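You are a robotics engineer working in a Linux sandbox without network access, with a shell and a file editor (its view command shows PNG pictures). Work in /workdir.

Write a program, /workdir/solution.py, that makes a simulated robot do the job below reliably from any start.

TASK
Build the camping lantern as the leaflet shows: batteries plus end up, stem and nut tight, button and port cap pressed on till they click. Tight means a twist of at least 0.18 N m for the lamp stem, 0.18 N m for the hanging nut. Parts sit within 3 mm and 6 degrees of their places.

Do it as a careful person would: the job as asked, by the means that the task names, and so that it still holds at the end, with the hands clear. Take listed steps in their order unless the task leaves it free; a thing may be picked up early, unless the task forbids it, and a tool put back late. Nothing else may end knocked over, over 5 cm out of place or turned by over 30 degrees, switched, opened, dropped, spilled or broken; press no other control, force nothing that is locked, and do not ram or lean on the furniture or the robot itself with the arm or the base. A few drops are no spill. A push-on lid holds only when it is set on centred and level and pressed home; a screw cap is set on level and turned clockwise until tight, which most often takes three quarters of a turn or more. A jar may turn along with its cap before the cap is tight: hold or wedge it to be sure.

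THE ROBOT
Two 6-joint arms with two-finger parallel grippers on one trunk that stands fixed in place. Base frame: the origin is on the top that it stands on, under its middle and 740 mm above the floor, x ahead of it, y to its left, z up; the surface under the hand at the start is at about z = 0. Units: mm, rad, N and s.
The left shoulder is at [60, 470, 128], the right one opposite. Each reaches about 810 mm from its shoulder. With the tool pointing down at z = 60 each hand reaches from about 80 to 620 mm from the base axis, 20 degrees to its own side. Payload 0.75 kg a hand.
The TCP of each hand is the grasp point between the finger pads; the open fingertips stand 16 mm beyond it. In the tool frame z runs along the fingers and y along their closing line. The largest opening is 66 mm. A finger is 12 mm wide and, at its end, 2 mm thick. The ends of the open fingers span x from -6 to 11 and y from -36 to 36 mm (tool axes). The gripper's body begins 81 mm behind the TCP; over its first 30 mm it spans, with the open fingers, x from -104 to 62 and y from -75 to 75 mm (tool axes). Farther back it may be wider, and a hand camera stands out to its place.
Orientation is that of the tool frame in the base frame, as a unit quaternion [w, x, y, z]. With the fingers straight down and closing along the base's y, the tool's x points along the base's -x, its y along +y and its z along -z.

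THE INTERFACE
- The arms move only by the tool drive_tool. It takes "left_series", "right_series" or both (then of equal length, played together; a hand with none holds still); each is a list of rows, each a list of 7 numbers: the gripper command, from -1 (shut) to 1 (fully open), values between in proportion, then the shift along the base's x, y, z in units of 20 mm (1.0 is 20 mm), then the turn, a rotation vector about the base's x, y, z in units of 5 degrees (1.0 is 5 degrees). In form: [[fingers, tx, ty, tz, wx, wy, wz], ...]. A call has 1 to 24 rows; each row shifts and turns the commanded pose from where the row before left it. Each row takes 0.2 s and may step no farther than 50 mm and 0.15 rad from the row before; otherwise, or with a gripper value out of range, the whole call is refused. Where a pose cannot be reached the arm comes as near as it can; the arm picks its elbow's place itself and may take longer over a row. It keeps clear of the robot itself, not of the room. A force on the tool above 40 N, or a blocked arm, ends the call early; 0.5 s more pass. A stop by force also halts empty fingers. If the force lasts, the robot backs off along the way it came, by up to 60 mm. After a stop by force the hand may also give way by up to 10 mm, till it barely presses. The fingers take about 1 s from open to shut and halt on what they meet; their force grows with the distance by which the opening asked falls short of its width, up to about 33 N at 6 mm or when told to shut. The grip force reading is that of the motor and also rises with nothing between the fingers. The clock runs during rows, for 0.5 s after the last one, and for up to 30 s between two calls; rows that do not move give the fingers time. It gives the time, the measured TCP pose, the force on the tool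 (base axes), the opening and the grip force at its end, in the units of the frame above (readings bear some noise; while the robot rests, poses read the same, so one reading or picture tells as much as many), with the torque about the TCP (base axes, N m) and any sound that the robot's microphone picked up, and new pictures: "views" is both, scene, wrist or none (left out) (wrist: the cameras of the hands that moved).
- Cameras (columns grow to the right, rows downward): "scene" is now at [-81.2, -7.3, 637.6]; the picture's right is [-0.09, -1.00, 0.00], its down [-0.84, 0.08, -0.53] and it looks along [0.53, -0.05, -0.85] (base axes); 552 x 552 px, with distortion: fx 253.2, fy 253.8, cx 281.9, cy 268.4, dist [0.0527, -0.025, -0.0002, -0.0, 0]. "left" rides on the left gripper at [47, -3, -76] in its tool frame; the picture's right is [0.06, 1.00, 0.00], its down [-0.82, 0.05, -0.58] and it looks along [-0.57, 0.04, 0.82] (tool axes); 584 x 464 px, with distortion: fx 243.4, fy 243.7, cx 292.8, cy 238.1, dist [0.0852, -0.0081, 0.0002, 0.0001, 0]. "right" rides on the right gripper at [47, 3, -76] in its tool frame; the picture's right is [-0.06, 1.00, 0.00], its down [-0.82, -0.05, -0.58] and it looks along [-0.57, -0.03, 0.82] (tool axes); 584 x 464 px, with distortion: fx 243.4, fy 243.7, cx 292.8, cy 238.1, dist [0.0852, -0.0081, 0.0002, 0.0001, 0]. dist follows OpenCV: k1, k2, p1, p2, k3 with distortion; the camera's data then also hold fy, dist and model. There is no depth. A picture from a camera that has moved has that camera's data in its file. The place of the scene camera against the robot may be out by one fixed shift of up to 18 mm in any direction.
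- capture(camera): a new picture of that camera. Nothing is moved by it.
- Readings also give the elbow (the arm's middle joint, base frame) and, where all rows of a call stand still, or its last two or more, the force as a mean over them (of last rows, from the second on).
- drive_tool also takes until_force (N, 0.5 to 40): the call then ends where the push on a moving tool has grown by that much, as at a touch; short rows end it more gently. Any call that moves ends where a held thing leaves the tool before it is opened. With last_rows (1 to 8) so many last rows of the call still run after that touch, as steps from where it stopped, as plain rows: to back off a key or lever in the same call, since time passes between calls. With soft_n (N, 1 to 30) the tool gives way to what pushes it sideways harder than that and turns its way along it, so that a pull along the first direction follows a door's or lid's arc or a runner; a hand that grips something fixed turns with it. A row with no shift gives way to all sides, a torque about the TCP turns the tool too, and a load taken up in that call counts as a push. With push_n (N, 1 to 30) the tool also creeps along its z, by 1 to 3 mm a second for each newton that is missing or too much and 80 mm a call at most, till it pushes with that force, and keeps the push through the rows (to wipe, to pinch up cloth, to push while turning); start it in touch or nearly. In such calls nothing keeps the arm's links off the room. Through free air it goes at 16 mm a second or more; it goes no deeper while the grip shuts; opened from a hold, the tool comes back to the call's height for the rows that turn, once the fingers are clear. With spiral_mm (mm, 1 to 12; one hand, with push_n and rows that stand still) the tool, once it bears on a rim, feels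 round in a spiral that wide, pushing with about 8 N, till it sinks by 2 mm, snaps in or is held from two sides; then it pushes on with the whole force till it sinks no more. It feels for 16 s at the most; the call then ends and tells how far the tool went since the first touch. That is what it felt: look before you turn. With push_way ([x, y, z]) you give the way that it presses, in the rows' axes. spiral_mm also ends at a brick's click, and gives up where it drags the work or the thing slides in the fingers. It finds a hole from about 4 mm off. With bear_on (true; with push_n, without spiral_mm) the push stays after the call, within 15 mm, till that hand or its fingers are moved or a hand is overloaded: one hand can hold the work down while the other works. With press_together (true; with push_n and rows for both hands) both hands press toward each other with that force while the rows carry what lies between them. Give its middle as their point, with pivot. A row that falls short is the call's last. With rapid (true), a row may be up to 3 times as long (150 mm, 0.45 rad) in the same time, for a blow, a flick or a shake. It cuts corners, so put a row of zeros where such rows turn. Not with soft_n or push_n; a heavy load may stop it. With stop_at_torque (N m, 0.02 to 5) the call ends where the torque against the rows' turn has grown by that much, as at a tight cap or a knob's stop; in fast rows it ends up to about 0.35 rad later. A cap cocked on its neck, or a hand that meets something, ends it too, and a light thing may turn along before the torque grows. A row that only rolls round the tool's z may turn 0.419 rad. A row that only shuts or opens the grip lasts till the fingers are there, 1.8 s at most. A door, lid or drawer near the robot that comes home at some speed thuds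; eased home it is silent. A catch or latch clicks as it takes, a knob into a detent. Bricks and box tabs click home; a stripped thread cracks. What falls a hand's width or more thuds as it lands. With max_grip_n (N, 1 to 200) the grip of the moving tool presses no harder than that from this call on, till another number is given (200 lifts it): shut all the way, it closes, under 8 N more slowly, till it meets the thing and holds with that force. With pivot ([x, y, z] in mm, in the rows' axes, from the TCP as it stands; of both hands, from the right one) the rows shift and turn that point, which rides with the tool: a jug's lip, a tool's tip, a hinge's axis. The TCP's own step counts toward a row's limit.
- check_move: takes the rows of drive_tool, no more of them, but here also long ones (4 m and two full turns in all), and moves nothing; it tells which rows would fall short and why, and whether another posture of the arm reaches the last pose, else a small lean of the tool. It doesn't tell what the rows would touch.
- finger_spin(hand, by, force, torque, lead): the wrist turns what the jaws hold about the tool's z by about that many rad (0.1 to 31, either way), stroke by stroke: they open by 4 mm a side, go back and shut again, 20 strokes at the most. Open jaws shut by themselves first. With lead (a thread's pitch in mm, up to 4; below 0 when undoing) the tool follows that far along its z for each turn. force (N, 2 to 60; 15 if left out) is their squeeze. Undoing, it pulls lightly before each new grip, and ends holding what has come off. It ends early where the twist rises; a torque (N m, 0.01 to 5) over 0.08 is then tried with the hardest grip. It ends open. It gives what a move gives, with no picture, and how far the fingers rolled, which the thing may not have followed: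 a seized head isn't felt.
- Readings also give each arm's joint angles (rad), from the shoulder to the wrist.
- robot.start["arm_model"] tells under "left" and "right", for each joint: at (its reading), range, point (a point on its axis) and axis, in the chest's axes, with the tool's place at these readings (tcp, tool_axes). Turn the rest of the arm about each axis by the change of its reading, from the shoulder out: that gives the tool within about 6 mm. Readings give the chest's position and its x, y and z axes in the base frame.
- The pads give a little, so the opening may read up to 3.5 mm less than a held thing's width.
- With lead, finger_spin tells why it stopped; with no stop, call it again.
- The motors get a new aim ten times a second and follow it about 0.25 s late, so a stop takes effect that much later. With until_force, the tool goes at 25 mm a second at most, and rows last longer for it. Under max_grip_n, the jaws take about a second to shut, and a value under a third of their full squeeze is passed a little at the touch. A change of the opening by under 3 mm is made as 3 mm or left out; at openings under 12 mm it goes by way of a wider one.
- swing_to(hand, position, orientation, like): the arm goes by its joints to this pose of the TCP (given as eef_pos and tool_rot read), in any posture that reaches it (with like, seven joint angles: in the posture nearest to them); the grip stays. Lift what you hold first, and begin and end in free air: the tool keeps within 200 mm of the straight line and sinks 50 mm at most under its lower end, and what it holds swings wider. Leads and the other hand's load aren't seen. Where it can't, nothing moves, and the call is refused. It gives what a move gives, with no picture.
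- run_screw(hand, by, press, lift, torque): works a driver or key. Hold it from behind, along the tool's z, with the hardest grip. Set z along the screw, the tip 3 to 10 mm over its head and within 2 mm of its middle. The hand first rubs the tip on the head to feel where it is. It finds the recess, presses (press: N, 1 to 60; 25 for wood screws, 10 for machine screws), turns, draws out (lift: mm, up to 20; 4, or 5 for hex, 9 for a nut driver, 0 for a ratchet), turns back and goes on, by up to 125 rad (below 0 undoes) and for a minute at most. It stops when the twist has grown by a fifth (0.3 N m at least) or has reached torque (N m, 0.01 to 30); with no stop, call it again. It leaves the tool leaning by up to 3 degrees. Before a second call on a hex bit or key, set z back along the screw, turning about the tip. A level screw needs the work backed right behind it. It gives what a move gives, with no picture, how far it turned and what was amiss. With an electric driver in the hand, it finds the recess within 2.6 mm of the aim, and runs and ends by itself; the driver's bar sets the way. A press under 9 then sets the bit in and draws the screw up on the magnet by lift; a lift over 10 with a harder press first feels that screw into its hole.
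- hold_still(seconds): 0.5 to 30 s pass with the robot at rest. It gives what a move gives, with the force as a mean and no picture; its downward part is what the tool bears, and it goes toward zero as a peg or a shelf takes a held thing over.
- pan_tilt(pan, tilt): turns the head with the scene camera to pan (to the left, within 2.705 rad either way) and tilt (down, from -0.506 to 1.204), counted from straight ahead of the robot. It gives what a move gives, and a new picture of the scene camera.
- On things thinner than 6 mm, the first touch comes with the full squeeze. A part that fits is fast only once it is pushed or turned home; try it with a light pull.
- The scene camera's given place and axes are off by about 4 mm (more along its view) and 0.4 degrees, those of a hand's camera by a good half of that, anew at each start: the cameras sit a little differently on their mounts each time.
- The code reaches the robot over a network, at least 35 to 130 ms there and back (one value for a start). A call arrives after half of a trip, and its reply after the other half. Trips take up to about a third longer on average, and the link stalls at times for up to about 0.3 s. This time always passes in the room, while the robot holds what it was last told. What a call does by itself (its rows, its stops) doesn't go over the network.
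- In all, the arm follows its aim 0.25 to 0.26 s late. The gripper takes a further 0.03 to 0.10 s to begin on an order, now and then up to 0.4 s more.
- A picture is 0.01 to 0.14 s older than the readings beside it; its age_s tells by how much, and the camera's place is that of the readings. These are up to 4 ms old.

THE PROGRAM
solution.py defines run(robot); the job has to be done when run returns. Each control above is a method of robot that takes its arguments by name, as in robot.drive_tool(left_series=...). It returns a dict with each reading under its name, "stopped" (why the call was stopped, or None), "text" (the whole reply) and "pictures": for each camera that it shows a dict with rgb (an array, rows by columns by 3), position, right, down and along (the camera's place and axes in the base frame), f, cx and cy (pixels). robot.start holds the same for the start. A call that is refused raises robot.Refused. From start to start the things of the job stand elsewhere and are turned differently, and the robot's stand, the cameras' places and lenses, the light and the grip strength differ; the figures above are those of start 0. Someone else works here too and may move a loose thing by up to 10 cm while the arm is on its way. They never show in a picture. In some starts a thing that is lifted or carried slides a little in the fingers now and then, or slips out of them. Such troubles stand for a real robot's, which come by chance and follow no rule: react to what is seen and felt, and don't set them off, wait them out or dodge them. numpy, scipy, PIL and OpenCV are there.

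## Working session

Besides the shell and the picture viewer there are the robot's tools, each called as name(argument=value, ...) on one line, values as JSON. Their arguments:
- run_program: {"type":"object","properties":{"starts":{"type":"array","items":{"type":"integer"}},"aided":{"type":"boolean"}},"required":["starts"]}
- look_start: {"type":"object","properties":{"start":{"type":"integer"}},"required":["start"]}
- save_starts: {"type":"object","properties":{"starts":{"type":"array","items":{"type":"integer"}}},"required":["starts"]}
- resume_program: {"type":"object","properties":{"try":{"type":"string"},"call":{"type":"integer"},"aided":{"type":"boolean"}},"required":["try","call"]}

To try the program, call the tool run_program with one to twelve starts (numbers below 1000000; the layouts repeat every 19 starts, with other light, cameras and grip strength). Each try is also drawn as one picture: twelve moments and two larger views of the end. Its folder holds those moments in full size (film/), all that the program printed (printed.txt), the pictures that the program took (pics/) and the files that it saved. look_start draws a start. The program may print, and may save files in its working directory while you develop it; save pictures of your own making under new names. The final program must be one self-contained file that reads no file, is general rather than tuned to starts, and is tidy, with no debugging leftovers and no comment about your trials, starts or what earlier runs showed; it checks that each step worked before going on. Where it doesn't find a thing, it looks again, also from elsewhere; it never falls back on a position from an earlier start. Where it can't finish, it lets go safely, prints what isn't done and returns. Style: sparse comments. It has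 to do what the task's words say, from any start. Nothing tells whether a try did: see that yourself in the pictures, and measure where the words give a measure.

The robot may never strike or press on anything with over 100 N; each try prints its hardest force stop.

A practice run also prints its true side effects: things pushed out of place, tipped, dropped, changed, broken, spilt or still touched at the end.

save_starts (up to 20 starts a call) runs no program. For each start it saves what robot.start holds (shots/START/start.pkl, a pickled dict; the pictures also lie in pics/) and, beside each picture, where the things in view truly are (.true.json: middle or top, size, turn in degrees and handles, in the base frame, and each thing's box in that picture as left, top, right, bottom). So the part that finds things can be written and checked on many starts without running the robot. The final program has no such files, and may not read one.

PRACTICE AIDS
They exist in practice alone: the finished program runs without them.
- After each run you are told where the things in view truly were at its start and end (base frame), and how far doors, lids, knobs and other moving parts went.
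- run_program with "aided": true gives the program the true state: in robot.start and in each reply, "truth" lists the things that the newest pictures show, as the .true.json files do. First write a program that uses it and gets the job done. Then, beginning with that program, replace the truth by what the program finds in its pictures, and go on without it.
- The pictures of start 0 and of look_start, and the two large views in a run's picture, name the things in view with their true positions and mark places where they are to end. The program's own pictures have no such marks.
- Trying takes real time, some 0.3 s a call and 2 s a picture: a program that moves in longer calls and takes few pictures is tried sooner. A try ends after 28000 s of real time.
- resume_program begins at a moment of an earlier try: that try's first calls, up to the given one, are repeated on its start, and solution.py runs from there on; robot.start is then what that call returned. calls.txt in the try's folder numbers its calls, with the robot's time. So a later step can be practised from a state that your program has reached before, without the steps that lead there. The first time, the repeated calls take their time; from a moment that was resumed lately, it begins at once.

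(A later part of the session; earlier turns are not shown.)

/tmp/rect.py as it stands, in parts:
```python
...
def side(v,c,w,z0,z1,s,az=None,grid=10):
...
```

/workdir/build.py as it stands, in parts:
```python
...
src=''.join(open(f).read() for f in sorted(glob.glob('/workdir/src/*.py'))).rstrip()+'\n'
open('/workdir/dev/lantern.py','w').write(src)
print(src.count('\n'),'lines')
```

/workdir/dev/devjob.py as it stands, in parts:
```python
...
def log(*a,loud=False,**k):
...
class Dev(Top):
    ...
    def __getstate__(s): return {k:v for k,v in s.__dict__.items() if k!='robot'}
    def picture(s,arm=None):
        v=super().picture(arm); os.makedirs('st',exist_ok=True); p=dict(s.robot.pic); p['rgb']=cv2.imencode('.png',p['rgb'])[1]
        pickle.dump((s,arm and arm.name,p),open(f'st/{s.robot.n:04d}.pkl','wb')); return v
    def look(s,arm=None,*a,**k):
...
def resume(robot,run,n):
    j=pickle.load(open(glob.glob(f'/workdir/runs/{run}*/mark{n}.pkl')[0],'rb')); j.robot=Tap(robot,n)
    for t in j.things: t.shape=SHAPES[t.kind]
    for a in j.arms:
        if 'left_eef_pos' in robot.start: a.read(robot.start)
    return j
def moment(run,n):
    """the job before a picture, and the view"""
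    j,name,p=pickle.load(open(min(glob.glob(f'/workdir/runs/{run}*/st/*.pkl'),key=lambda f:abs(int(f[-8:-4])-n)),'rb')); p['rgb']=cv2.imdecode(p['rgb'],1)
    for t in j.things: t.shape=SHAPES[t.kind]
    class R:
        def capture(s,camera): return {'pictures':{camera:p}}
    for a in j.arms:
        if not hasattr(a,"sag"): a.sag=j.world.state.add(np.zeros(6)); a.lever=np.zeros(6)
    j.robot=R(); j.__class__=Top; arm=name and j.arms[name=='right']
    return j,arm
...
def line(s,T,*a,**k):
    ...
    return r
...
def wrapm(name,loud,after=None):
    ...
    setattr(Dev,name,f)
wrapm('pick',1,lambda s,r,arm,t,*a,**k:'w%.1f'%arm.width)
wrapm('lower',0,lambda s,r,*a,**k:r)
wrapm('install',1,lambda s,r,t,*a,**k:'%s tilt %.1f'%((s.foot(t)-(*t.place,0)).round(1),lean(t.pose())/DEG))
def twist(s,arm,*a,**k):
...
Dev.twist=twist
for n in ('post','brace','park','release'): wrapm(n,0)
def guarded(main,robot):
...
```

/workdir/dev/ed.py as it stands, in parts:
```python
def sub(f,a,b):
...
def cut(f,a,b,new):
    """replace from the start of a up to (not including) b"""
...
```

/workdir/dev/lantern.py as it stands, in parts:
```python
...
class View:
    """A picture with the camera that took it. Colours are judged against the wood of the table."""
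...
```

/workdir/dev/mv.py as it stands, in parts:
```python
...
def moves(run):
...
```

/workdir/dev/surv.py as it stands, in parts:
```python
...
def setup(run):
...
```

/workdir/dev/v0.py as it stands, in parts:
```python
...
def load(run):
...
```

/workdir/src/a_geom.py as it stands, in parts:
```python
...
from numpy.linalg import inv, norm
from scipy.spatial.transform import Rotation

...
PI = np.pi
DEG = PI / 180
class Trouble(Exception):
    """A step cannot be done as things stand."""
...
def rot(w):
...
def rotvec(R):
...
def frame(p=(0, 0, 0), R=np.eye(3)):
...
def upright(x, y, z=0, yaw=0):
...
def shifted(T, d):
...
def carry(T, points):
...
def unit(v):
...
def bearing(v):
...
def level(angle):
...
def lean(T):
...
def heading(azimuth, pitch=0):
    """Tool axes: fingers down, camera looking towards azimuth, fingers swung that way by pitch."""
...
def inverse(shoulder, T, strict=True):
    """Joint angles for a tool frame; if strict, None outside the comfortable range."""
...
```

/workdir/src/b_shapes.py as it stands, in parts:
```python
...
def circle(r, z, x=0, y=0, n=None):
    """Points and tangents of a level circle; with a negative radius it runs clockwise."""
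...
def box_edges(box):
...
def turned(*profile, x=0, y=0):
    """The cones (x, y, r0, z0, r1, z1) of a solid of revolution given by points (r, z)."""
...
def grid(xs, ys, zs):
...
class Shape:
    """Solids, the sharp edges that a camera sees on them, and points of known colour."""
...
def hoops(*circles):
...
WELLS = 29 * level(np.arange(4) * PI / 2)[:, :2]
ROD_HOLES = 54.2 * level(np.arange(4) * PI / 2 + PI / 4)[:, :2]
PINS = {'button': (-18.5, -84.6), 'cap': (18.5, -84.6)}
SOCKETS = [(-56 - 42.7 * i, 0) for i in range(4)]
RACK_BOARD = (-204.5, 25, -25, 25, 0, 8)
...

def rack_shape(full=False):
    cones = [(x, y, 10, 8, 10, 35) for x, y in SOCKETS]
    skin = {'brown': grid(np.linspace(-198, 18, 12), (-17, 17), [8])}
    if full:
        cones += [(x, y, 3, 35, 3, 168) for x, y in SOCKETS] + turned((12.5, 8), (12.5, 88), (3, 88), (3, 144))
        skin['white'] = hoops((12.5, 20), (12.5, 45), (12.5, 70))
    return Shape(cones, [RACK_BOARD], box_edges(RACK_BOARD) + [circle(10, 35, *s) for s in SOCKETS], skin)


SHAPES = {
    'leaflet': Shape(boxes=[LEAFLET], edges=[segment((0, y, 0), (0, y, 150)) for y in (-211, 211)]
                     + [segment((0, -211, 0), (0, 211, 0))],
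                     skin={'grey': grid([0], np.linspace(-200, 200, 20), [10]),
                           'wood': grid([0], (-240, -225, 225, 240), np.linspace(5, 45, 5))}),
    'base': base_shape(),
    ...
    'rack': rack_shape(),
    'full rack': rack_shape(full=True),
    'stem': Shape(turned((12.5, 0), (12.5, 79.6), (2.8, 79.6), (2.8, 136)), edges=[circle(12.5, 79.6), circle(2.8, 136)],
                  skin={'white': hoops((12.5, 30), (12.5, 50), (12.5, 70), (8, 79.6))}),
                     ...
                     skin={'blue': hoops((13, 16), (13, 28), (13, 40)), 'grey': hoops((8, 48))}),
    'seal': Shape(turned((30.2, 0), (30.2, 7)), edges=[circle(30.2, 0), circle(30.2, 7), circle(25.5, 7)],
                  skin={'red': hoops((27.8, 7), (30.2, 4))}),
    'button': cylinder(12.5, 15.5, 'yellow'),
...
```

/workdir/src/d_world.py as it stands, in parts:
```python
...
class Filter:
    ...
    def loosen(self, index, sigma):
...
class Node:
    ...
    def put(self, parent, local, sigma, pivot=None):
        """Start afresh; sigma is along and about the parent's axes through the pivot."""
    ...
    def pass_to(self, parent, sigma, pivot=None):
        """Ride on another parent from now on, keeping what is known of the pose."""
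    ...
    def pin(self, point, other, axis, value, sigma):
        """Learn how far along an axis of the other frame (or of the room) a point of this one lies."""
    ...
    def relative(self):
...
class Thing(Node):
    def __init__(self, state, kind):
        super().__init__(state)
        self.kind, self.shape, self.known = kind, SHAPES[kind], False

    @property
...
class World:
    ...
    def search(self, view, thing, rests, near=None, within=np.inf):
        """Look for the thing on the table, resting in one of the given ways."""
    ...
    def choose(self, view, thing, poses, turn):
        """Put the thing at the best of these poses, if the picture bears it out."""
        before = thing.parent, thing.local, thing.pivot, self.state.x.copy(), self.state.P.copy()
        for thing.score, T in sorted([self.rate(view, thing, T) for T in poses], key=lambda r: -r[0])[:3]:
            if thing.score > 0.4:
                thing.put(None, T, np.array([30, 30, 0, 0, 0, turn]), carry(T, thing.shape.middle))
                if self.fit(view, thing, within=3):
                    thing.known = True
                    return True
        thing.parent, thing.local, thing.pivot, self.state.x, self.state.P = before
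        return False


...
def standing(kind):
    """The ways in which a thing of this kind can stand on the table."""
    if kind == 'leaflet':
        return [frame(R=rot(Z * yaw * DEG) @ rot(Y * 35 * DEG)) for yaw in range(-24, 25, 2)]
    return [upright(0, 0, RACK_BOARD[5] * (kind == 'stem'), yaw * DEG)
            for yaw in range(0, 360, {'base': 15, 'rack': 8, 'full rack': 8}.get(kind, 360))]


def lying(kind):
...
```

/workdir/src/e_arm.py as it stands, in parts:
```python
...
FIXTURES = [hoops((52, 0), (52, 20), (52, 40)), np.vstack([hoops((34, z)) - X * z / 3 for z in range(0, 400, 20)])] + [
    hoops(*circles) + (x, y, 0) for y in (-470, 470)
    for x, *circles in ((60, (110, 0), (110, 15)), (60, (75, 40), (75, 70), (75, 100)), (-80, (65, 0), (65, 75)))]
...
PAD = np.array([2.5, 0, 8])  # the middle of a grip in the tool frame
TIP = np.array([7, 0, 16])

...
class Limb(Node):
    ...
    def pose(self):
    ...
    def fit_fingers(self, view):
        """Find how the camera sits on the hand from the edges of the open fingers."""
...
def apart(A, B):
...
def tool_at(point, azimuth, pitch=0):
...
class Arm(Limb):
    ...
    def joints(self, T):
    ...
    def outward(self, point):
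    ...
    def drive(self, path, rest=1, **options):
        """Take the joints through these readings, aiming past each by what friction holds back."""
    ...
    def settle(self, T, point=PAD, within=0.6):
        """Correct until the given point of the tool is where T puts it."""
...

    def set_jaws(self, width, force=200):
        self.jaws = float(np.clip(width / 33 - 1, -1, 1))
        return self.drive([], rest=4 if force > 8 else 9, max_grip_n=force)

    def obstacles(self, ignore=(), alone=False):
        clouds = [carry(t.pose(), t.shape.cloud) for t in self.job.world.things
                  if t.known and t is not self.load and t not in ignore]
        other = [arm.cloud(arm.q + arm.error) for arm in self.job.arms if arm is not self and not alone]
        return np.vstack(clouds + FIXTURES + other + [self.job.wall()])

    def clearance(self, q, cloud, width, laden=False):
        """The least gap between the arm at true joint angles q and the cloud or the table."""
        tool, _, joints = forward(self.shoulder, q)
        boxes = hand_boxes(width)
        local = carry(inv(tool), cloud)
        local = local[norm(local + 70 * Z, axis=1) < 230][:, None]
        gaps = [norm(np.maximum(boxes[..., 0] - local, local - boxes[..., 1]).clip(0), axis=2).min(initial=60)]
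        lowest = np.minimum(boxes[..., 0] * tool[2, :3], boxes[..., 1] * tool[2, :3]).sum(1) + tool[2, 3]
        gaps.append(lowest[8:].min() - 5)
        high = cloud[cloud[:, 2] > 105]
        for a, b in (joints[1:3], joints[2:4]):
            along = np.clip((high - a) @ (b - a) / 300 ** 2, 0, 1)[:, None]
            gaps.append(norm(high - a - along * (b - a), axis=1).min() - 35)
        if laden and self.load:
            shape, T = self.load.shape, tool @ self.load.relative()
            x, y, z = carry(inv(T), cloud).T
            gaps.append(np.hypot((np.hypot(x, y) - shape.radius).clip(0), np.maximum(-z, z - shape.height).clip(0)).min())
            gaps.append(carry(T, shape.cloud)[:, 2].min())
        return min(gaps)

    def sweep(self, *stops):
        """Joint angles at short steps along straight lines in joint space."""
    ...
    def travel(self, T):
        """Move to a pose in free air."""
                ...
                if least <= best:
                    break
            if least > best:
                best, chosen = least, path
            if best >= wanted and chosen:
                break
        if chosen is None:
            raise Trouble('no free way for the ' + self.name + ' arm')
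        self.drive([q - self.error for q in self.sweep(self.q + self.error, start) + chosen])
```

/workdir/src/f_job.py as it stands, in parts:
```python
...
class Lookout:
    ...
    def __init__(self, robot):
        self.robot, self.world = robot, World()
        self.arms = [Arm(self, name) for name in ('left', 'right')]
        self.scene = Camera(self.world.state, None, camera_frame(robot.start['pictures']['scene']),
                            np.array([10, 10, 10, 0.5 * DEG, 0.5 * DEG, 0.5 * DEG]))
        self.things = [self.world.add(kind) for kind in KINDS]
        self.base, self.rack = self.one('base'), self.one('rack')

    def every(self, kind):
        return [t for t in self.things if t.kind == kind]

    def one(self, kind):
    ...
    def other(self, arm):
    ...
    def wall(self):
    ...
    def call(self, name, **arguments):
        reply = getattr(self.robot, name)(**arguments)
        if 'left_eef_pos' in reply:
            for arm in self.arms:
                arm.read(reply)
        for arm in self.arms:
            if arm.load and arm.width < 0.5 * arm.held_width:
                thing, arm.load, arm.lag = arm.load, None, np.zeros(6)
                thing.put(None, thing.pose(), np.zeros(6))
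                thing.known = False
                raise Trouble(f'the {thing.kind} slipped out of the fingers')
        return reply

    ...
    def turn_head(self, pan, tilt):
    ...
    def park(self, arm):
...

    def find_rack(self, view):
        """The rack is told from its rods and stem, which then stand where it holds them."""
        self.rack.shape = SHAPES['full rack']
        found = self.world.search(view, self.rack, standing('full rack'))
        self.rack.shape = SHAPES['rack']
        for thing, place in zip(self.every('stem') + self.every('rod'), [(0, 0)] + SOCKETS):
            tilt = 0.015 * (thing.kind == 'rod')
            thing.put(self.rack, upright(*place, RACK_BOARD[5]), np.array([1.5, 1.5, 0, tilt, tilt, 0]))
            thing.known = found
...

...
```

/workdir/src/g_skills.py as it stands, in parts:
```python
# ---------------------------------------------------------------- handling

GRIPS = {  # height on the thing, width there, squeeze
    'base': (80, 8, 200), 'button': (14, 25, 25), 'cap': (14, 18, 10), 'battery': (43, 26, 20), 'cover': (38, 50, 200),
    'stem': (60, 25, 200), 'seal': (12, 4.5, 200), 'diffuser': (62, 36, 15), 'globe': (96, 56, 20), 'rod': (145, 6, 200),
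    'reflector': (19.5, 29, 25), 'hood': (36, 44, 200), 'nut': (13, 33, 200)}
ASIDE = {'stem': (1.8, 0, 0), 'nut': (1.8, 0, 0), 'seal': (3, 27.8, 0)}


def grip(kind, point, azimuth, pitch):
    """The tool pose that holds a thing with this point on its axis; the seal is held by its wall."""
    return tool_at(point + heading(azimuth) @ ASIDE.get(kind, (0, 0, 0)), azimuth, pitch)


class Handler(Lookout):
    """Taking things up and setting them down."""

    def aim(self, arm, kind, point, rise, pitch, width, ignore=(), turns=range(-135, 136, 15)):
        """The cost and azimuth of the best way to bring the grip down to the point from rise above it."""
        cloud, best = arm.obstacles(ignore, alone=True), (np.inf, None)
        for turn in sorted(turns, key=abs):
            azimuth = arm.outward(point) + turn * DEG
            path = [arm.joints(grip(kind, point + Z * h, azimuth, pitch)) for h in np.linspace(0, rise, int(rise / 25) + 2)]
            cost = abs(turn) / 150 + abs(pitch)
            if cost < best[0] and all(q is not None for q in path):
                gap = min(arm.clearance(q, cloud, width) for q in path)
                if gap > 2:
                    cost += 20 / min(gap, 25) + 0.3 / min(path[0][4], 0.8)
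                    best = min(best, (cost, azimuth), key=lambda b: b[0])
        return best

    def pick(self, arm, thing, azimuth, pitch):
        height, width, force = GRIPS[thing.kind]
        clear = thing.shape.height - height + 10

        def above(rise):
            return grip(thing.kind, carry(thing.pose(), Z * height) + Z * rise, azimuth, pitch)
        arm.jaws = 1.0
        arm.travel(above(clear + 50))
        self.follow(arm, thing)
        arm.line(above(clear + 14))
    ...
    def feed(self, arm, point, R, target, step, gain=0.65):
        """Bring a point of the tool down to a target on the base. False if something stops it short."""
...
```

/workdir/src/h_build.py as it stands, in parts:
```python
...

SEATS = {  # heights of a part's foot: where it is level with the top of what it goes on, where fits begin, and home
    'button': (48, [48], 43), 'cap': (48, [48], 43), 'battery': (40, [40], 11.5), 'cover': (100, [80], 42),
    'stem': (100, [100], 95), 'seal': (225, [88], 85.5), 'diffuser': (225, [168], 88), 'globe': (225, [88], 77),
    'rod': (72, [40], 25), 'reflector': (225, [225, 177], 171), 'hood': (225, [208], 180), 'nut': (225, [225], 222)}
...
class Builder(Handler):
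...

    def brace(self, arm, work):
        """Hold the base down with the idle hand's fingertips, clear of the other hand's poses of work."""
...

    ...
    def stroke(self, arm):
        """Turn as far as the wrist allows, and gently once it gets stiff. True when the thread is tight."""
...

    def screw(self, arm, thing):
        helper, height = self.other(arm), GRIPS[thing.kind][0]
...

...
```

```bash
cd /workdir
cat > /tmp/e.py <<'E'
import sys; sys.path.insert(0,'/workdir/dev')
from ed import *
sub('e_arm.py',"gaps.append(lowest[8:].min() - 5)","gaps.append(lowest[0 if under_way else 8:].min() - 5)")
sub('e_arm.py',"width, laden=False):","width, under_way=False):")
sub('e_arm.py',"if laden and self.load:","if under_way and self.load:")
sub('e_arm.py',"self.sweep(self.q + self.error, start) + chosen])","self.sweep(self.q + self.error, start)[:-1] + chosen])")
sub('e_arm.py',"TIP = np.array([7, 0, 16])","TIP = np.array([8.5, 0, 16])")
sub('e_arm.py',"    def set_jaws(",'''    def feed(self, T, point, step, give=7):
        """Lower a point of the tool to where T puts it, keeping it in line. False if something stops it short."""
        strain, R, target = 0, T[:3, :3], carry(T, point)
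        while (miss := target - carry(self.pose(), point))[2] < -0.5:
            down = np.clip(-miss[2], 1.5, 2.5 if strain else step)
            self.line(frame(target - miss + np.r_[0.65 * miss[:2], -down] - R @ point, R))
            sunk = (target - miss - carry(self.pose(), point))[2]
            strain = 0 if sunk > 0.4 * down else strain + down - sunk
            if strain > give:
                self.job.call('drive_tool', **{self.name + '_series': [[self.jaws, 0, 0, strain / 20, 0, 0, 0]]})
                return False
        return True

    def shift(self, by):
        self.line(shifted(self.pose(), by))

    def set_jaws(''')
sub('e_arm.py',"if t.known and t is not self.load and t not in ignore]","if t.known and t not in ignore and not (self.load and self.load in (t, t.parent))]")
sub('d_world.py',"""        self.kind, self.shape, self.known = kind, SHAPES[kind], False
""","""        self.kind, self.shape, self.found, self.fitted = kind, SHAPES[kind], False, False

    @property
    def known(self):
        return self.found and getattr(self.parent, 'known', True)

    @property
    def lies(self):
        return lean(self.pose()) > 50 * DEG

    @property
    def yaw(self):
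        return bearing(self.pose()[:3, 2 if self.lies else 0])
""")
sub('d_world.py',"thing.known = True","thing.found = True")
sub('b_shapes.py',"turned((30.2, 0), (30.2, 7)), edges=[circle(30.2, 0), circle(30.2, 7), circle(25.5, 7)]","turned((30.2, 0), (30.2, 7.6)), edges=[circle(30.2, 0), circle(30.2, 7.6), circle(25.5, 7.6)]")
sub('b_shapes.py',"hoops((27.8, 7), (30.2, 4))","hoops((27.8, 7.6), (30.2, 4))")
cut('b_shapes.py',"def rack_shape(","SHAPES = {",'''def rack_shape(filled=()):
    """The rack, with the stem and rods that stand at the filled places."""
    cones = [(x, y, 10, 8, 10, 35) for x, y in SOCKETS] + [(x, y, 3, 35, 3, 168) for x, y in filled if x]
    skin = {'brown': grid(np.linspace(-198, 18, 12), (-17, 17), [8])}
    if (0, 0) in filled:
        cones += turned((12.5, 8), (12.5, 88), (3, 88), (3, 144))
        skin['white'] = hoops((12.5, 20), (12.5, 45), (12.5, 70))
    return Shape(cones, [RACK_BOARD], box_edges(RACK_BOARD) + [circle(10, 35, *s) for s in SOCKETS], skin)


''')
sub('b_shapes.py',"    'full rack': rack_shape(full=True),\n","")
sub('d_world.py',", 'full rack': 8}","}")
sub('d_world.py',"RACK_BOARD[5] * (kind == 'stem')","0")
cut('f_job.py',"        for arm in self.arms:\n            if arm.load and arm.width","    def picture(",'''        for arm in self.arms:
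            if arm.load and arm.width < 0.5 * arm.held_width:
                arm.held_width, arm.lag = 0, np.zeros(6)
                raise Trouble(f'the {arm.load.kind} slipped in the fingers')
        return reply

''')
cut('f_job.py',"    def find_rack(",None,'''    def find_rack(self, view, near, within):
        """The rack is told from the rods and stem that it still holds."""
        held = [t for t in self.things if t.parent is self.rack]
        self.rack.shape = rack_shape([tuple(t.local[:2, 3]) for t in held])
        found = self.world.search(view, self.rack, standing('rack'), near, within)
        self.rack.shape = SHAPES['rack']
        for thing in held:
            tilt = 0.015 * (thing.kind == 'rod')
            thing.put(self.rack, thing.local, np.array([1.5, 1.5, 0, tilt, tilt, 0]))
        return found

    def find(self, view, thing, within=np.inf):
        near = thing.middle
        if thing is self.rack:
            return self.find_rack(view, near, within)
        ways = [lying(thing.kind)] * (thing.kind == 'nut') + [standing(thing.kind)]
        return bool(thing.shape.skin) and any(self.world.search(view, thing, w, near, within) for w in ways)

    def follow(self, arm, thing):
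        """Make sure that the hand camera sees the thing where it is thought to be."""
        view, seen = self.look(arm, thing)
        if not seen.get(thing):
            lost = thing.parent if thing.parent and not seen.get(thing.parent) else thing
            was, lost.found = lost.at, False
            if not self.find(view, lost, 170) or norm(lost.at - was) > 12:
                raise Trouble(f'the {thing.kind} is not where it was')

    def glance(self):
        """Check the loose things with the scene camera, and look for those that have gone."""
        view, seen = self.look()
        for thing in self.things:
            if not thing.found:
                self.find(view, thing)
            elif not thing.parent and seen.get(thing) is False:
                thing.found = False
                self.find(view, thing, 140)
                thing.found = True

    def survey(self):
        """Clear the arms away and look over the table for whatever is missing."""
        for arm in self.arms:
            self.park(arm)
        for pan in (0, 0.45, -0.45):
            self.turn_head(pan, 1.05)
            self.glance()
            if all(thing.known for thing in self.things):
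                break
        if pan:
            self.turn_head(0, 1.05)

    def wake(self):
        for arm in self.arms:
            arm.fit_fingers(View(self.robot.start['pictures'][arm.name], arm.camera))
            arm.shift(Z * max(0, 270 - arm.at[2]))
        self.survey()


''')
sub('f_job.py',"self.one('base'), self.one('rack')\n","""self.one('base'), self.one('rack')
        for thing, place in zip(self.every('stem') + self.every('rod'), [(0, 0)] + SOCKETS):
            thing.put(self.rack, upright(*place, RACK_BOARD[5]), np.zeros(6))
            thing.found = True
""")
open('/workdir/src/g_skills.py','w').write('''# ---------------------------------------------------------------- handling

GRIPS = {  # height on the thing when it stands and when it lies, width there, squeeze
    'base': (80, 0, 8, 200), 'button': (14, 12, 25, 25), 'cap': (14, 11, 18, 10), 'battery': (43, 41, 26, 200),
    'cover': (38, 0, 50, 200), 'stem': (60, 55, 25, 200), 'seal': (12.5, 0, 4.5, 200), 'diffuser': (62, 58, 36, 15),
    'globe': (96, 96, 56, 20), 'rod': (145, 140, 6, 200), 'reflector': (19.5, 0, 29, 200), 'hood': (36, 0, 44, 200),
    'nut': (14, 16, 33, 200)}
ASIDE = {'stem': (1.8, 0, 0), 'nut': (1.8, 0, 0), 'seal': (3, 27.8, 0)}
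JOSTLE = np.array([1, 1, 0, 0, 0, DEG])


def grip_point(thing):
    return Z * GRIPS[thing.kind][int(thing.lies)]


def grip(kind, point, azimuth, pitch):
    """The tool pose that holds a thing with this point on its axis; the seal is held by its wall."""
    return tool_at(np.maximum(point, (-np.inf, -np.inf, 10)) + heading(azimuth) @ ASIDE.get(kind, (0, 0, 0)), azimuth, pitch)


class Handler(Lookout):
    """Taking things up and setting them down."""

    def effort(self, arm, T, rise, width, cloud):
        """How awkward it is to come down to a tool pose from rise above it."""
        path = [arm.joints(shifted(T, Z * h)) for h in np.linspace(0, rise, int(rise / 25) + 2)]
        gap = all(q is not None for q in path) and min(arm.clearance(q, cloud, min(width, 66)) for q in path)
        return 20 / min(gap, 25) + 0.3 / min(path[0][4], 0.8) + abs(path[0][5]) / 2.6 if gap > 2 else np.inf

    def azimuths(self, arm, point):
        return arm.outward(point) + np.arange(-135, 136, 15) * DEG

    def taking(self, arm, thing, azimuth, pitch, cloud, T=None):
        """The effort to grip the thing where it is, or where T would put it."""
        point = carry(thing.pose() if T is None else T, grip_point(thing))
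        return self.effort(arm, grip(thing.kind, point, azimuth, pitch), self.overhead(thing) + 50,
                           GRIPS[thing.kind][2] + 16, cloud)

    def overhead(self, thing):
        """How far above their grip the fingers are clear of the thing."""
        top = GRIPS[thing.kind][2] / 2 if thing.lies else thing.shape.height - grip_point(thing)[2]
        return top + 10

    def make_way(self, arm, point):
        if norm((self.other(arm).at - point)[:2]) < 250:
            self.park(self.other(arm))

    def pick(self, arm, thing, azimuth, pitch):
        width, force = GRIPS[thing.kind][2:]
        clear, point, yaw = self.overhead(thing), grip_point(thing), thing.yaw

        def above(rise):
            T = grip(thing.kind, carry(thing.pose(), point), azimuth + (thing.yaw - yaw) * thing.lies, pitch)
            return shifted(T, Z * rise)
        self.make_way(arm, thing.at)
        arm.jaws = 1.0
        arm.travel(above(clear + 50))
        self.follow(arm, thing)
        arm.line(above(clear + 14))
        self.follow(arm, thing)
        arm.jaws = min((width + 16) / 33 - 1, 1)
        arm.settle(above(clear + 3), within=2)
        arm.line(above(4), rest=3)
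        self.look(arm, thing)
        arm.settle(above(0), within=0.7)
        arm.set_jaws(0, force)
        if not max(width - 6, 1) < arm.width < width + 3:
            arm.set_jaws(width + 16)
            raise Trouble(f'the {thing.kind} is not in the grip')
        thing.pass_to(arm, np.array([0.3, 2, 0.3, 0.01, 0.01, 0.01]), PAD)
        thing.pin(point, arm, Y, -ASIDE.get(thing.kind, (0, 0))[1], 0.3)
        arm.load, arm.held_width = thing, arm.width
        arm.shift(Z * 60)
        self.look(arm, thing)

    def holding(self, arm, foot, azimuth, pitch):
        """The tool pose that stands the held thing upright with its foot at the given point."""
        held, R = arm.load.relative(), heading(azimuth, pitch)
        for _ in range(2):
            R = rot(np.cross(R @ held[:3, 2], Z)) @ R
        return frame(foot - R @ held[:3, 3], R)

    def release(self, arm, parent):
        thing, arm.load = arm.load, None
        thing.pass_to(parent, np.array([1, 1, 1, 0.02, 0.02, 0]))
        arm.set_jaws(arm.width + (7 if thing.kind == 'seal' else 12))

    def room(self, thing, T, spare=()):
        """The gap on the table between the thing at T and everything else."""
        others = [carry(t.pose(), t.shape.cloud) for t in self.things
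                  if t.known and thing not in (t, t.parent) and t not in spare]
        cloud = np.vstack(others + FIXTURES)
        return cKDTree(carry(T, thing.shape.cloud)[:, :2]).query(cloud[cloud[:, 2] < 150, :2])[0].min()

    def set_down(self, arm, T):
        """Put the held thing on the table in the pose T."""
        thing = arm.load
        self.make_way(arm, T[:3, 3])
        arm.travel(shifted(T, Z * 45) @ inv(thing.relative()))
        self.look(arm, thing)
        arm.feed(shifted(T, Z * 8) @ inv(thing.relative()), PAD, 20)
        arm.feed(shifted(T, Z * -8) @ inv(thing.relative()), PAD, 3, give=4)
        self.release(arm, None)
        thing.put(None, T, 3 * JOSTLE * (1, 1, 1, 1, 1, thing.lies or thing is self.base), thing.middle)
        arm.shift(Z * (self.overhead(thing) + 30))
        self.follow(arm, thing)

    def move(self, thing, goals):
        """Carry the thing to the first of these poses that an arm can bring it to."""
        clouds = {arm: arm.obstacles([thing], alone=True) for arm in self.arms}
        for T in itertools.islice(goals, 12):
            turn, ways = rotvec(T[:3, :3] @ thing.pose()[:3, :3].T)[2], []
            for pitch, arm in itertools.product(np.arange(0, 51, 10) * DEG, self.arms):
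                for azimuth in (thing.yaw, thing.yaw + PI) if thing.lies else self.azimuths(arm, thing.at):
                    if (cost := self.taking(arm, thing, azimuth, pitch, clouds[arm])) < np.inf:
                        cost += self.taking(arm, thing, azimuth + turn, pitch, clouds[arm], T) + 2 * pitch
                        ways += [(cost, arm, azimuth, pitch)] * int(cost < np.inf)
            if ways:
                _, arm, azimuth, pitch = min(ways, key=lambda way: way[0])
                self.pick(arm, thing, azimuth, pitch)
                return self.set_down(arm, T)
        raise Trouble(f'no way to move the {thing.kind}')

    def places(self, thing, turns=(0,)):
        """Poses of the thing all over the middle of the table, the nearest first."""
        spots = sorted(grid(np.arange(130, 450, 20), np.arange(-300, 301, 20), [thing.at[2]]), key=lambda p: norm(p - thing.at))
        return (frame(p, rot(Z * turn * DEG) @ thing.pose()[:3, :3]) for p in spots for turn in turns)

    def post(self, arm, point, work):
        """Put the idle hand where it sees the point from the side, clear of the other hand's poses of work."""
        worker, best, chosen = self.other(arm), np.inf, None
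        cloud = np.vstack([arm.obstacles()] + [worker.cloud(inverse(worker.shoulder, T, False)) for T in work]
                          + [carry(T @ worker.load.relative(), worker.load.shape.cloud) for T in work if worker.load])
        for distance, pitch, turn in itertools.product((170, 200, 240), range(70, 0, -10), range(-60, 61, 20)):
            R = heading(arm.outward(point) + turn * DEG, pitch * DEG)
            T = frame(point - R @ (arm.camera.relative()[:3, 3] + distance * unit(Z - 0.3 * X)), R)
            q = arm.joints(T)
            cost = abs(turn) / 6 + abs(pitch - 45) + distance / 2 + 25 * abs(R[:, 1] @ work[0][:3, 1])
            if cost < best and q is not None and q[4] > 0.35 and T[2, 3] > 50 and arm.clearance(q, cloud, 66) > 25:
                best, chosen = cost, T
        if chosen is None:
            return self.park(arm)
        arm.jaws = 1.0
        arm.travel(chosen)

    def calibrate(self, arm):
        """Look at the base from several sides, which shows the errors of the arm's joints."""
        for turn, height in ((0, 200), (-70, 150), (70, 150)):
            azimuth = arm.outward(self.base.at) + turn * DEG
            for pitch in np.arange(0, 60, 10) * DEG:
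                T = tool_at(self.base.at + Z * height - 40 * level(azimuth), azimuth, pitch)
                if self.effort(arm, T, 0, 66, arm.obstacles()) < 3:
                    arm.travel(T)
                    self.follow(arm, self.base)
                    break
        self.park(arm)


''')
sub('a_geom.py',"from scipy.spatial.transform","from scipy.spatial import cKDTree\nfrom scipy.spatial.transform")
cut('h_build.py',"SEATS = {","    def brace(",'''SEATS = {  # heights of a part's foot: clear of what it goes on, where fits begin, as far as it is lowered, and home
    'button': (48, [48], 44, 41.5), 'cap': (48, [48], 44, 41.5), 'battery': (40, [40], 11, 12), 'cover': (100, [100, 80], 41, 42),
    'stem': (100, [100], 94, 88), 'seal': (225, [88], 85, 70), 'diffuser': (225, [168], 87.5, 88),
    'globe': (225, [88], 77, 78), 'rod': (72, [40], 23, 20), 'reflector': (225, [225, 178], 171, 172),
    'hood': (225, [208], 179, 180), 'nut': (225, [225], 221, 217)}
PITCHES = {'seal': [50]}
TIGHT = 0.33


class Builder(Handler):
    """The steps of the leaflet."""

    def spot(self, thing, z):
        return carry(self.base.pose(), (*thing.place, z))

    def foot(self, thing):
        return carry(inv(self.base.pose()), thing.at)

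    def plan(self, thing):
        """The arm for a part, and the azimuth and pitch of its hand for taking it and for fitting it."""
        top, _, low, _ = SEATS[thing.kind]
        seat, best, chosen = self.spot(thing, low) + grip_point(thing), np.inf, None
        for arm in self.arms:
            cloud = arm.obstacles([thing] + self.every('stem') * (thing.kind == 'seal'), alone=True)
            if thing.lies:
                ways = [([thing.yaw], p, p + 90) for p in (-38, -30, -20, -10, 0)] + [([thing.yaw + PI], 50, -40)]
            else:
                ways = [(self.azimuths(arm, thing.at), p, p) for p in PITCHES.get(thing.kind, range(0, 41, 10))]
            for azimuths, before, after in ways:
                cost = (abs(before) + abs(after)) * DEG
                first, take = min((self.taking(arm, thing, a, before * DEG, cloud), a) for a in azimuths)
                if cost + first + 1 < best:
                    second, give = min((self.effort(arm, grip(thing.kind, seat, a, after * DEG), top - low + 20,
                                                    GRIPS[thing.kind][2] + 12, cloud), a) for a in self.azimuths(arm, seat))
                    if cost + first + second < best:
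                        best, chosen = cost + first + second, (arm, (take, before * DEG), (give, after * DEG))
        return chosen

    def handy(self, point, margin=0):
        """Whether a lantern there is near enough for one hand to screw its nut on and for the other to help."""
        near, far = sorted(norm((point - arm.shoulder)[:2]) for arm in self.arms)
        return near < 498 - margin and far < 630 - 2 * margin and point[0] > 150

    def draw_near(self):
        """Bring the base within good reach, clearing small parts from its new place if need be."""
        small = [t for t in self.things if t.kind in SEATS and not t.parent]
        for _ in range(5):
            if self.handy(self.base.at):
                return
            goals = [T for T in self.places(self.base, (0, -20, 20)) if self.handy(T[:3, 3], 14)]
            free = [T for T in goals if self.room(self.base, T) > 14]
            if free:
                self.move(self.base, free)
                continue
            T = min((T for T in goals if self.room(self.base, T, small) > 14), key=lambda T: len(self.hindering(T, small)))
            thing = self.hindering(T, small)[0]
            self.move(thing, (P for P in self.places(thing) if apart(P, T)[0] > 160 and self.room(thing, P) > 35))
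        raise Trouble('the base cannot be brought within reach')

    def hindering(self, T, things):
        tree = cKDTree(carry(T, self.base.shape.cloud)[:, :2])
        return [t for t in things if tree.query(carry(t.pose(), t.shape.cloud)[:, :2])[0].min() < 16]

    def compare(self, arm, jostled=0.7):
        self.world.state.loosen(self.base.index, jostled * JOSTLE)
        seen = [self.look(a, self.base)[1] for a in (arm, self.other(arm))]
        if not any(s.get(self.base) for s in seen):
            self.base.found = False
            raise Trouble('the base is not where it was')
        return {thing for s in seen for thing in s if s[thing]}

    def insert(self, arm, azimuth, pitch):
        thing = arm.load
        top, fits, low, _ = SEATS[thing.kind]

        def at(z):
            return self.holding(arm, self.spot(thing, z), azimuth, pitch)

        def lower(z, step):
            return arm.feed(at(z), thing.relative()[:3, 3], step)
        self.post(self.other(arm), self.spot(thing, 0.8 * fits[0]), [at(z) for z in np.linspace(low, top + 30, 6)])
        arm.travel(at(top + 20))
        self.compare(arm)
        for fit in fits:
            lower(fit + 10, 12)
            for _ in range(4):
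                self.compare(arm)
                if not lower(max(fit - 4, low), 2) and thing.at[2] > fit - 2.5:
                    arm.drive([], rest=4, push_n=8, spiral_mm=3, push_way=[0, 0, -1])
                if thing.at[2] < fit - 2.5:
                    break
                arm.line(at(thing.at[2] + 10))
            else:
                raise Trouble(f'the {thing.kind} does not go on')
        if not lower(low, 8) and thing.at[2] > low + 3:
            arm.drive([], rest=4, push_n=10, spiral_mm=3, push_way=[0, 0, -1])
        self.compare(arm)

    def put_on(self, thing):
        if not (plan := self.plan(thing)):
            shared = (T for T in self.places(thing, range(60, 360, 60) if thing.lies else (0,))
                      if all(norm(T[:3, 3] - arm.shoulder) < 580 for arm in self.arms) and self.room(thing, T) > 40)
            self.move(thing, shared)
            raise Trouble(f'the {thing.kind} was hard to get at')
        arm, take, give = plan
        self.pick(arm, thing, *take)
        self.insert(arm, *give)
        self.release(arm, self.base)
        arm.shift(Z * 30)
        self.compare(arm, 2)
        arm.shift(Z * 15 - 45 * level(give[0]) * (thing.kind == 'seal'))
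        thing.fitted = True

    def approach(self, thing, z, rise, width, pitches):
        """Bring the better placed hand to rise above a height on a fitted part. Returns its arm, azimuth and pitch."""
        point, ways = self.spot(thing, z), []
        for arm in self.arms:
            cloud = arm.obstacles([thing], alone=True)
            ways += [(self.effort(arm, tool_at(point, a, p * DEG), rise, width, cloud) + 3 * p * DEG
                      + apart(arm.pose(), tool_at(point, a, p * DEG))[1] / 3 + norm(point - arm.shoulder) / 200, arm, a, p * DEG)
                     for a in self.azimuths(arm, point) for p in pitches]
        cost, arm, azimuth, pitch = min(ways, key=lambda way: way[0])
        if cost == np.inf:
            raise Trouble(f'no hand gets at the fitted {thing.kind}')
        self.post(self.other(arm), self.spot(thing, 0.8 * z), [tool_at(point + Z * h, azimuth, pitch) for h in (0, rise)])
        arm.set_jaws(width)
        arm.travel(tool_at(point + Z * rise, azimuth, pitch))
        self.compare(arm)
        return arm, azimuth, pitch

    def press(self, thing):
        """Press the button or the cap with shut fingertips till it clicks."""
        arm, azimuth, pitch = self.approach(thing, 66, 30, 0, (0, 10, 20))
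        arm.settle(shifted(tool_at(self.spot(thing, 76), azimuth, pitch), -8 * pitch * level(azimuth)), within=1)
        reply = arm.drive([], rest=10, push_n=28, push_way=[0, 0, -1])
        print('pressed', carry(arm.pose(), TIP)[2])
        arm.shift(Z * 40)

    def slide_seal(self, seal):
        """Push the seal down its boss with a fingertip on either side."""
        arm, azimuth, pitch = self.approach(seal, 87, 40, 52.3, (50,))
        R = heading(azimuth, pitch)
        for _ in range(3):
            arm.settle(frame(self.spot(seal, 99) - R @ TIP, R), TIP, within=0.8)
            print('above', carry(inv(self.base.pose()) @ arm.pose(), TIP), arm.width)
            arm.drive([], rest=12, push_n=14, push_way=[0, 0, -1])
            print('pushed', carry(inv(self.base.pose()) @ arm.pose(), TIP), arm.width)
            seal.put(self.base, upright(0, 0, carry(arm.pose(), TIP)[2] - 8), np.array([1, 1, 3, 0.05, 0.05, 0]))
            arm.shift(Z * 30)
            if seal in self.compare(arm, 2) and seal.at[2] < 72:
                break
        arm.shift(-45 * level(azimuth))

''')
cut('h_build.py',"    def screw(self",None,'''    def screw(self, thing):
        height, _, width, _ = GRIPS[thing.kind]
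        arm = self.approach(thing, thing.at[2] + height, 30, width + 14, (0,))[0]
        helper = self.other(arm)
        arm.line(grip(thing.kind, self.spot(thing, thing.at[2] + height + 3), bearing(-arm.pose()[:3, 0]), 0))
        self.brace(helper, [arm.pose() @ upright(0, 0, 10, a) for a in np.arange(0, 2 * PI, 0.4)])
        for _ in range(10):
            thing.put(self.base, upright(0, 0, thing.at[2]), np.array([0.2, 0.2, 1.5, 0.003, 0.003, 0]))
            arm.drive(arm.sweep(arm.q, np.r_[arm.q[:5], -2.7]))
            self.world.state.loosen(self.base.index, 2 * JOSTLE)
            self.look(arm, self.base)
            arm.settle(grip(thing.kind, carry(thing.pose(), Z * height), bearing(-arm.pose()[:3, 0]), 0))
            arm.set_jaws(0)
            tight = self.stroke(arm)
            arm.set_jaws(arm.width + 14)
            if tight:
                break
        helper.shift(Z * 20 - 30 * helper.pose()[:3, 2])
        arm.shift(Z * 30)
        self.compare(arm, 3)

    def install(self, thing):
        self.glance()
        if not thing.known:
            raise Trouble(f'the {thing.kind} is nowhere to be seen')
        self.draw_near()
        if not thing.fitted:
            self.put_on(thing)
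        finish = {'button': self.press, 'cap': self.press, 'seal': self.slide_seal, 'stem': self.screw, 'nut': self.screw}
        if thing.kind in finish:
            finish[thing.kind](thing)

    def recover(self):
        for arm in self.arms:
            if arm.load:
                arm.drive([], rest=6)
                if arm.width > 1.5:
                    raise RuntimeError('still held')
                arm.load.put(None, arm.load.pose(), np.zeros(6))
                arm.load.found, arm.load = False, None
        if not all(thing.known for thing in self.things):
            self.survey()

    def insist(self, step, *arguments):
        for attempt in range(4, -1, -1):
            try:
                self.recover()
                return step(*arguments)
            except Trouble:
                if not attempt:
                    raise

    def steps(self):
        places = {'battery': WELLS, 'rod': ROD_HOLES, **{kind: [place] for kind, place in PINS.items()}}
        for kind in SEATS:
            for thing, place in zip(self.every(kind), places.get(kind, [(0, 0)])):
                thing.place = np.array(place, float)
                yield thing
''')
sub('h_build.py',"'cover': (100, [100, 80]","'cover': (100, [80]")
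sub('/workdir/dev/devjob.py',"wrapm('lower',0,lambda s,r,*a,**k:r)\n","wrapm('move',1,lambda s,r,t,*a:t.at.round())\n")
sub('/workdir/dev/devjob.py',"wrapm('pick',1,","wrapm('pick',0,")
sub('/workdir/dev/devjob.py',"'park','release')","'park','release','approach','survey')")
sub('/workdir/dev/devjob.py',"    j.robot=R();","""    for t in j.things:
        if 'known' in t.__dict__: t.found=t.__dict__.pop('known'); t.fitted=False
    if not j.rack.found and not j.one('stem').parent:
        for thing, place in zip(j.every('stem') + j.every('rod'), [(0, 0)] + SOCKETS): thing.put(j.rack, upright(*place, RACK_BOARD[5]), np.zeros(6)); thing.found = True
    j.robot=R();""")
E
python /tmp/e.py && python build.py && cat > dev/g.py <<'E'
from devjob import *
for s in range(10):
    j,_=moment(f'007_start{s}',0) if not os.path.exists(f'/workdir/runs/007_start{s}/log.pkl') else (None,None)
    from surv import setup
    j,v=setup(f'007_start{s}'); j.__class__=Top
    for t in j.things: t.known or j.find(v,t)
    out=[s,j.base.at[:2].round(),j.handy(j.base.at)]; t0=time.time()
    if not j.handy(j.base.at):
        goals = [T for T in j.places(j.base, (0, -20, 20)) if j.handy(T[:3, 3], 14)]
        free = [T for T in goals if j.room(j.base, T) > 14]; out+=[len(goals),len(free)]
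        if free: out+=[free[0][:2,3]]; j.base.put(None,free[0],np.zeros(6))
    for t in j.steps():
        p=j.plan(t); out.append(t.kind[:3]+':'+(p[0].name[0]+'%.0f'%(p[1][1]/DEG) if p else 'NONE'))
        t.put(j.base,upright(*t.place,SEATS[t.kind][3]),np.zeros(6))
    print(*out,round(time.time()-t0))
E
cd dev; python g.py
```

```text
1531 lines
0 [371. -74.] False 189 89 [310. -60.] but:r0 cap:r0 bat:r0 bat:r10 bat:l0 bat:l30 cov:l10 ste:l20 sea:r50 dif:r20 glo:r20 rod:NONE rod:l20 rod:l10 rod:l40 ref:r0 hoo:r0 nut:NONE 7
1 [204.  -9.] True but:l10 cap:r0 bat:r0 bat:l0 bat:l0 bat:r30 cov:l0 ste:l0 sea:l50 dif:l20 glo:r20 rod:l10 rod:l10 rod:l0 rod:l20 ref:r0 hoo:r10 nut:r-20 8
2 [281. -76.] True but:l0 cap:r0 bat:l20 bat:l40 bat:l0 bat:l40 cov:l20 ste:l20 sea:l50 dif:l40 glo:r10 rod:NONE rod:l40 rod:l10 rod:l40 ref:r0 hoo:r0 nut:NONE 7
3 [391. -63.] False 189 7 [230.  40.] but:r0 cap:r0 bat:r0 bat:NONE bat:l0 bat:r40 cov:l0 ste:l0 sea:l50 dif:l10 glo:r30 rod:l10 rod:l0 rod:l10 rod:l0 ref:r20 hoo:r20 nut:r-20 8
4 [257. -23.] True but:r0 cap:r0 bat:l0 bat:l0 bat:r0 bat:l40 cov:l0 ste:l0 sea:l50 dif:l20 glo:r20 rod:l20 rod:l10 rod:l10 rod:l40 ref:r0 hoo:r10 nut:r-20 8
5 [394.  22.] False 189 33 [310.  60.] but:r0 cap:l0 bat:l0 bat:l0 bat:l40 bat:l30 cov:l0 ste:l10 sea:l50 dif:l10 glo:r40 rod:l10 rod:l0 rod:l10 rod:l0 ref:r40 hoo:r30 nut:r-20 8
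6 [350. -95.] False 189 86 [310. -60.] but:l10 cap:r0 bat:l0 bat:l10 bat:r30 bat:r10 cov:l10 ste:l20 sea:r50 dif:r30 glo:r20 rod:l20 rod:NONE rod:NONE rod:l20 ref:r0 hoo:r0 nut:r-20 8
7 [ 319. -102.] True but:r0 cap:r0 bat:l10 bat:l30 bat:r20 bat:r0 cov:r10 ste:l30 sea:l50 dif:l40 glo:r10 rod:l20 rod:l40 rod:NONE rod:l40 ref:r0 hoo:r0 nut:NONE 7
8 [213. -50.] True but:r0 cap:NONE bat:l0 bat:l20 bat:l0 bat:l0 cov:l0 ste:l0 sea:r50 dif:r30 glo:r10 rod:l10 rod:l10 rod:l30 rod:l30 ref:r0 hoo:r0 nut:r0 8
9 [311.   4.] False 189 44 [270.  40.] but:r0 cap:r0 bat:l0 bat:l0 bat:l0 bat:l40 cov:l0 ste:l0 sea:r50 dif:l10 glo:l30 rod:l10 rod:l0 rod:l10 rod:l0 ref:r20 hoo:r20 nut:NONE 8
```

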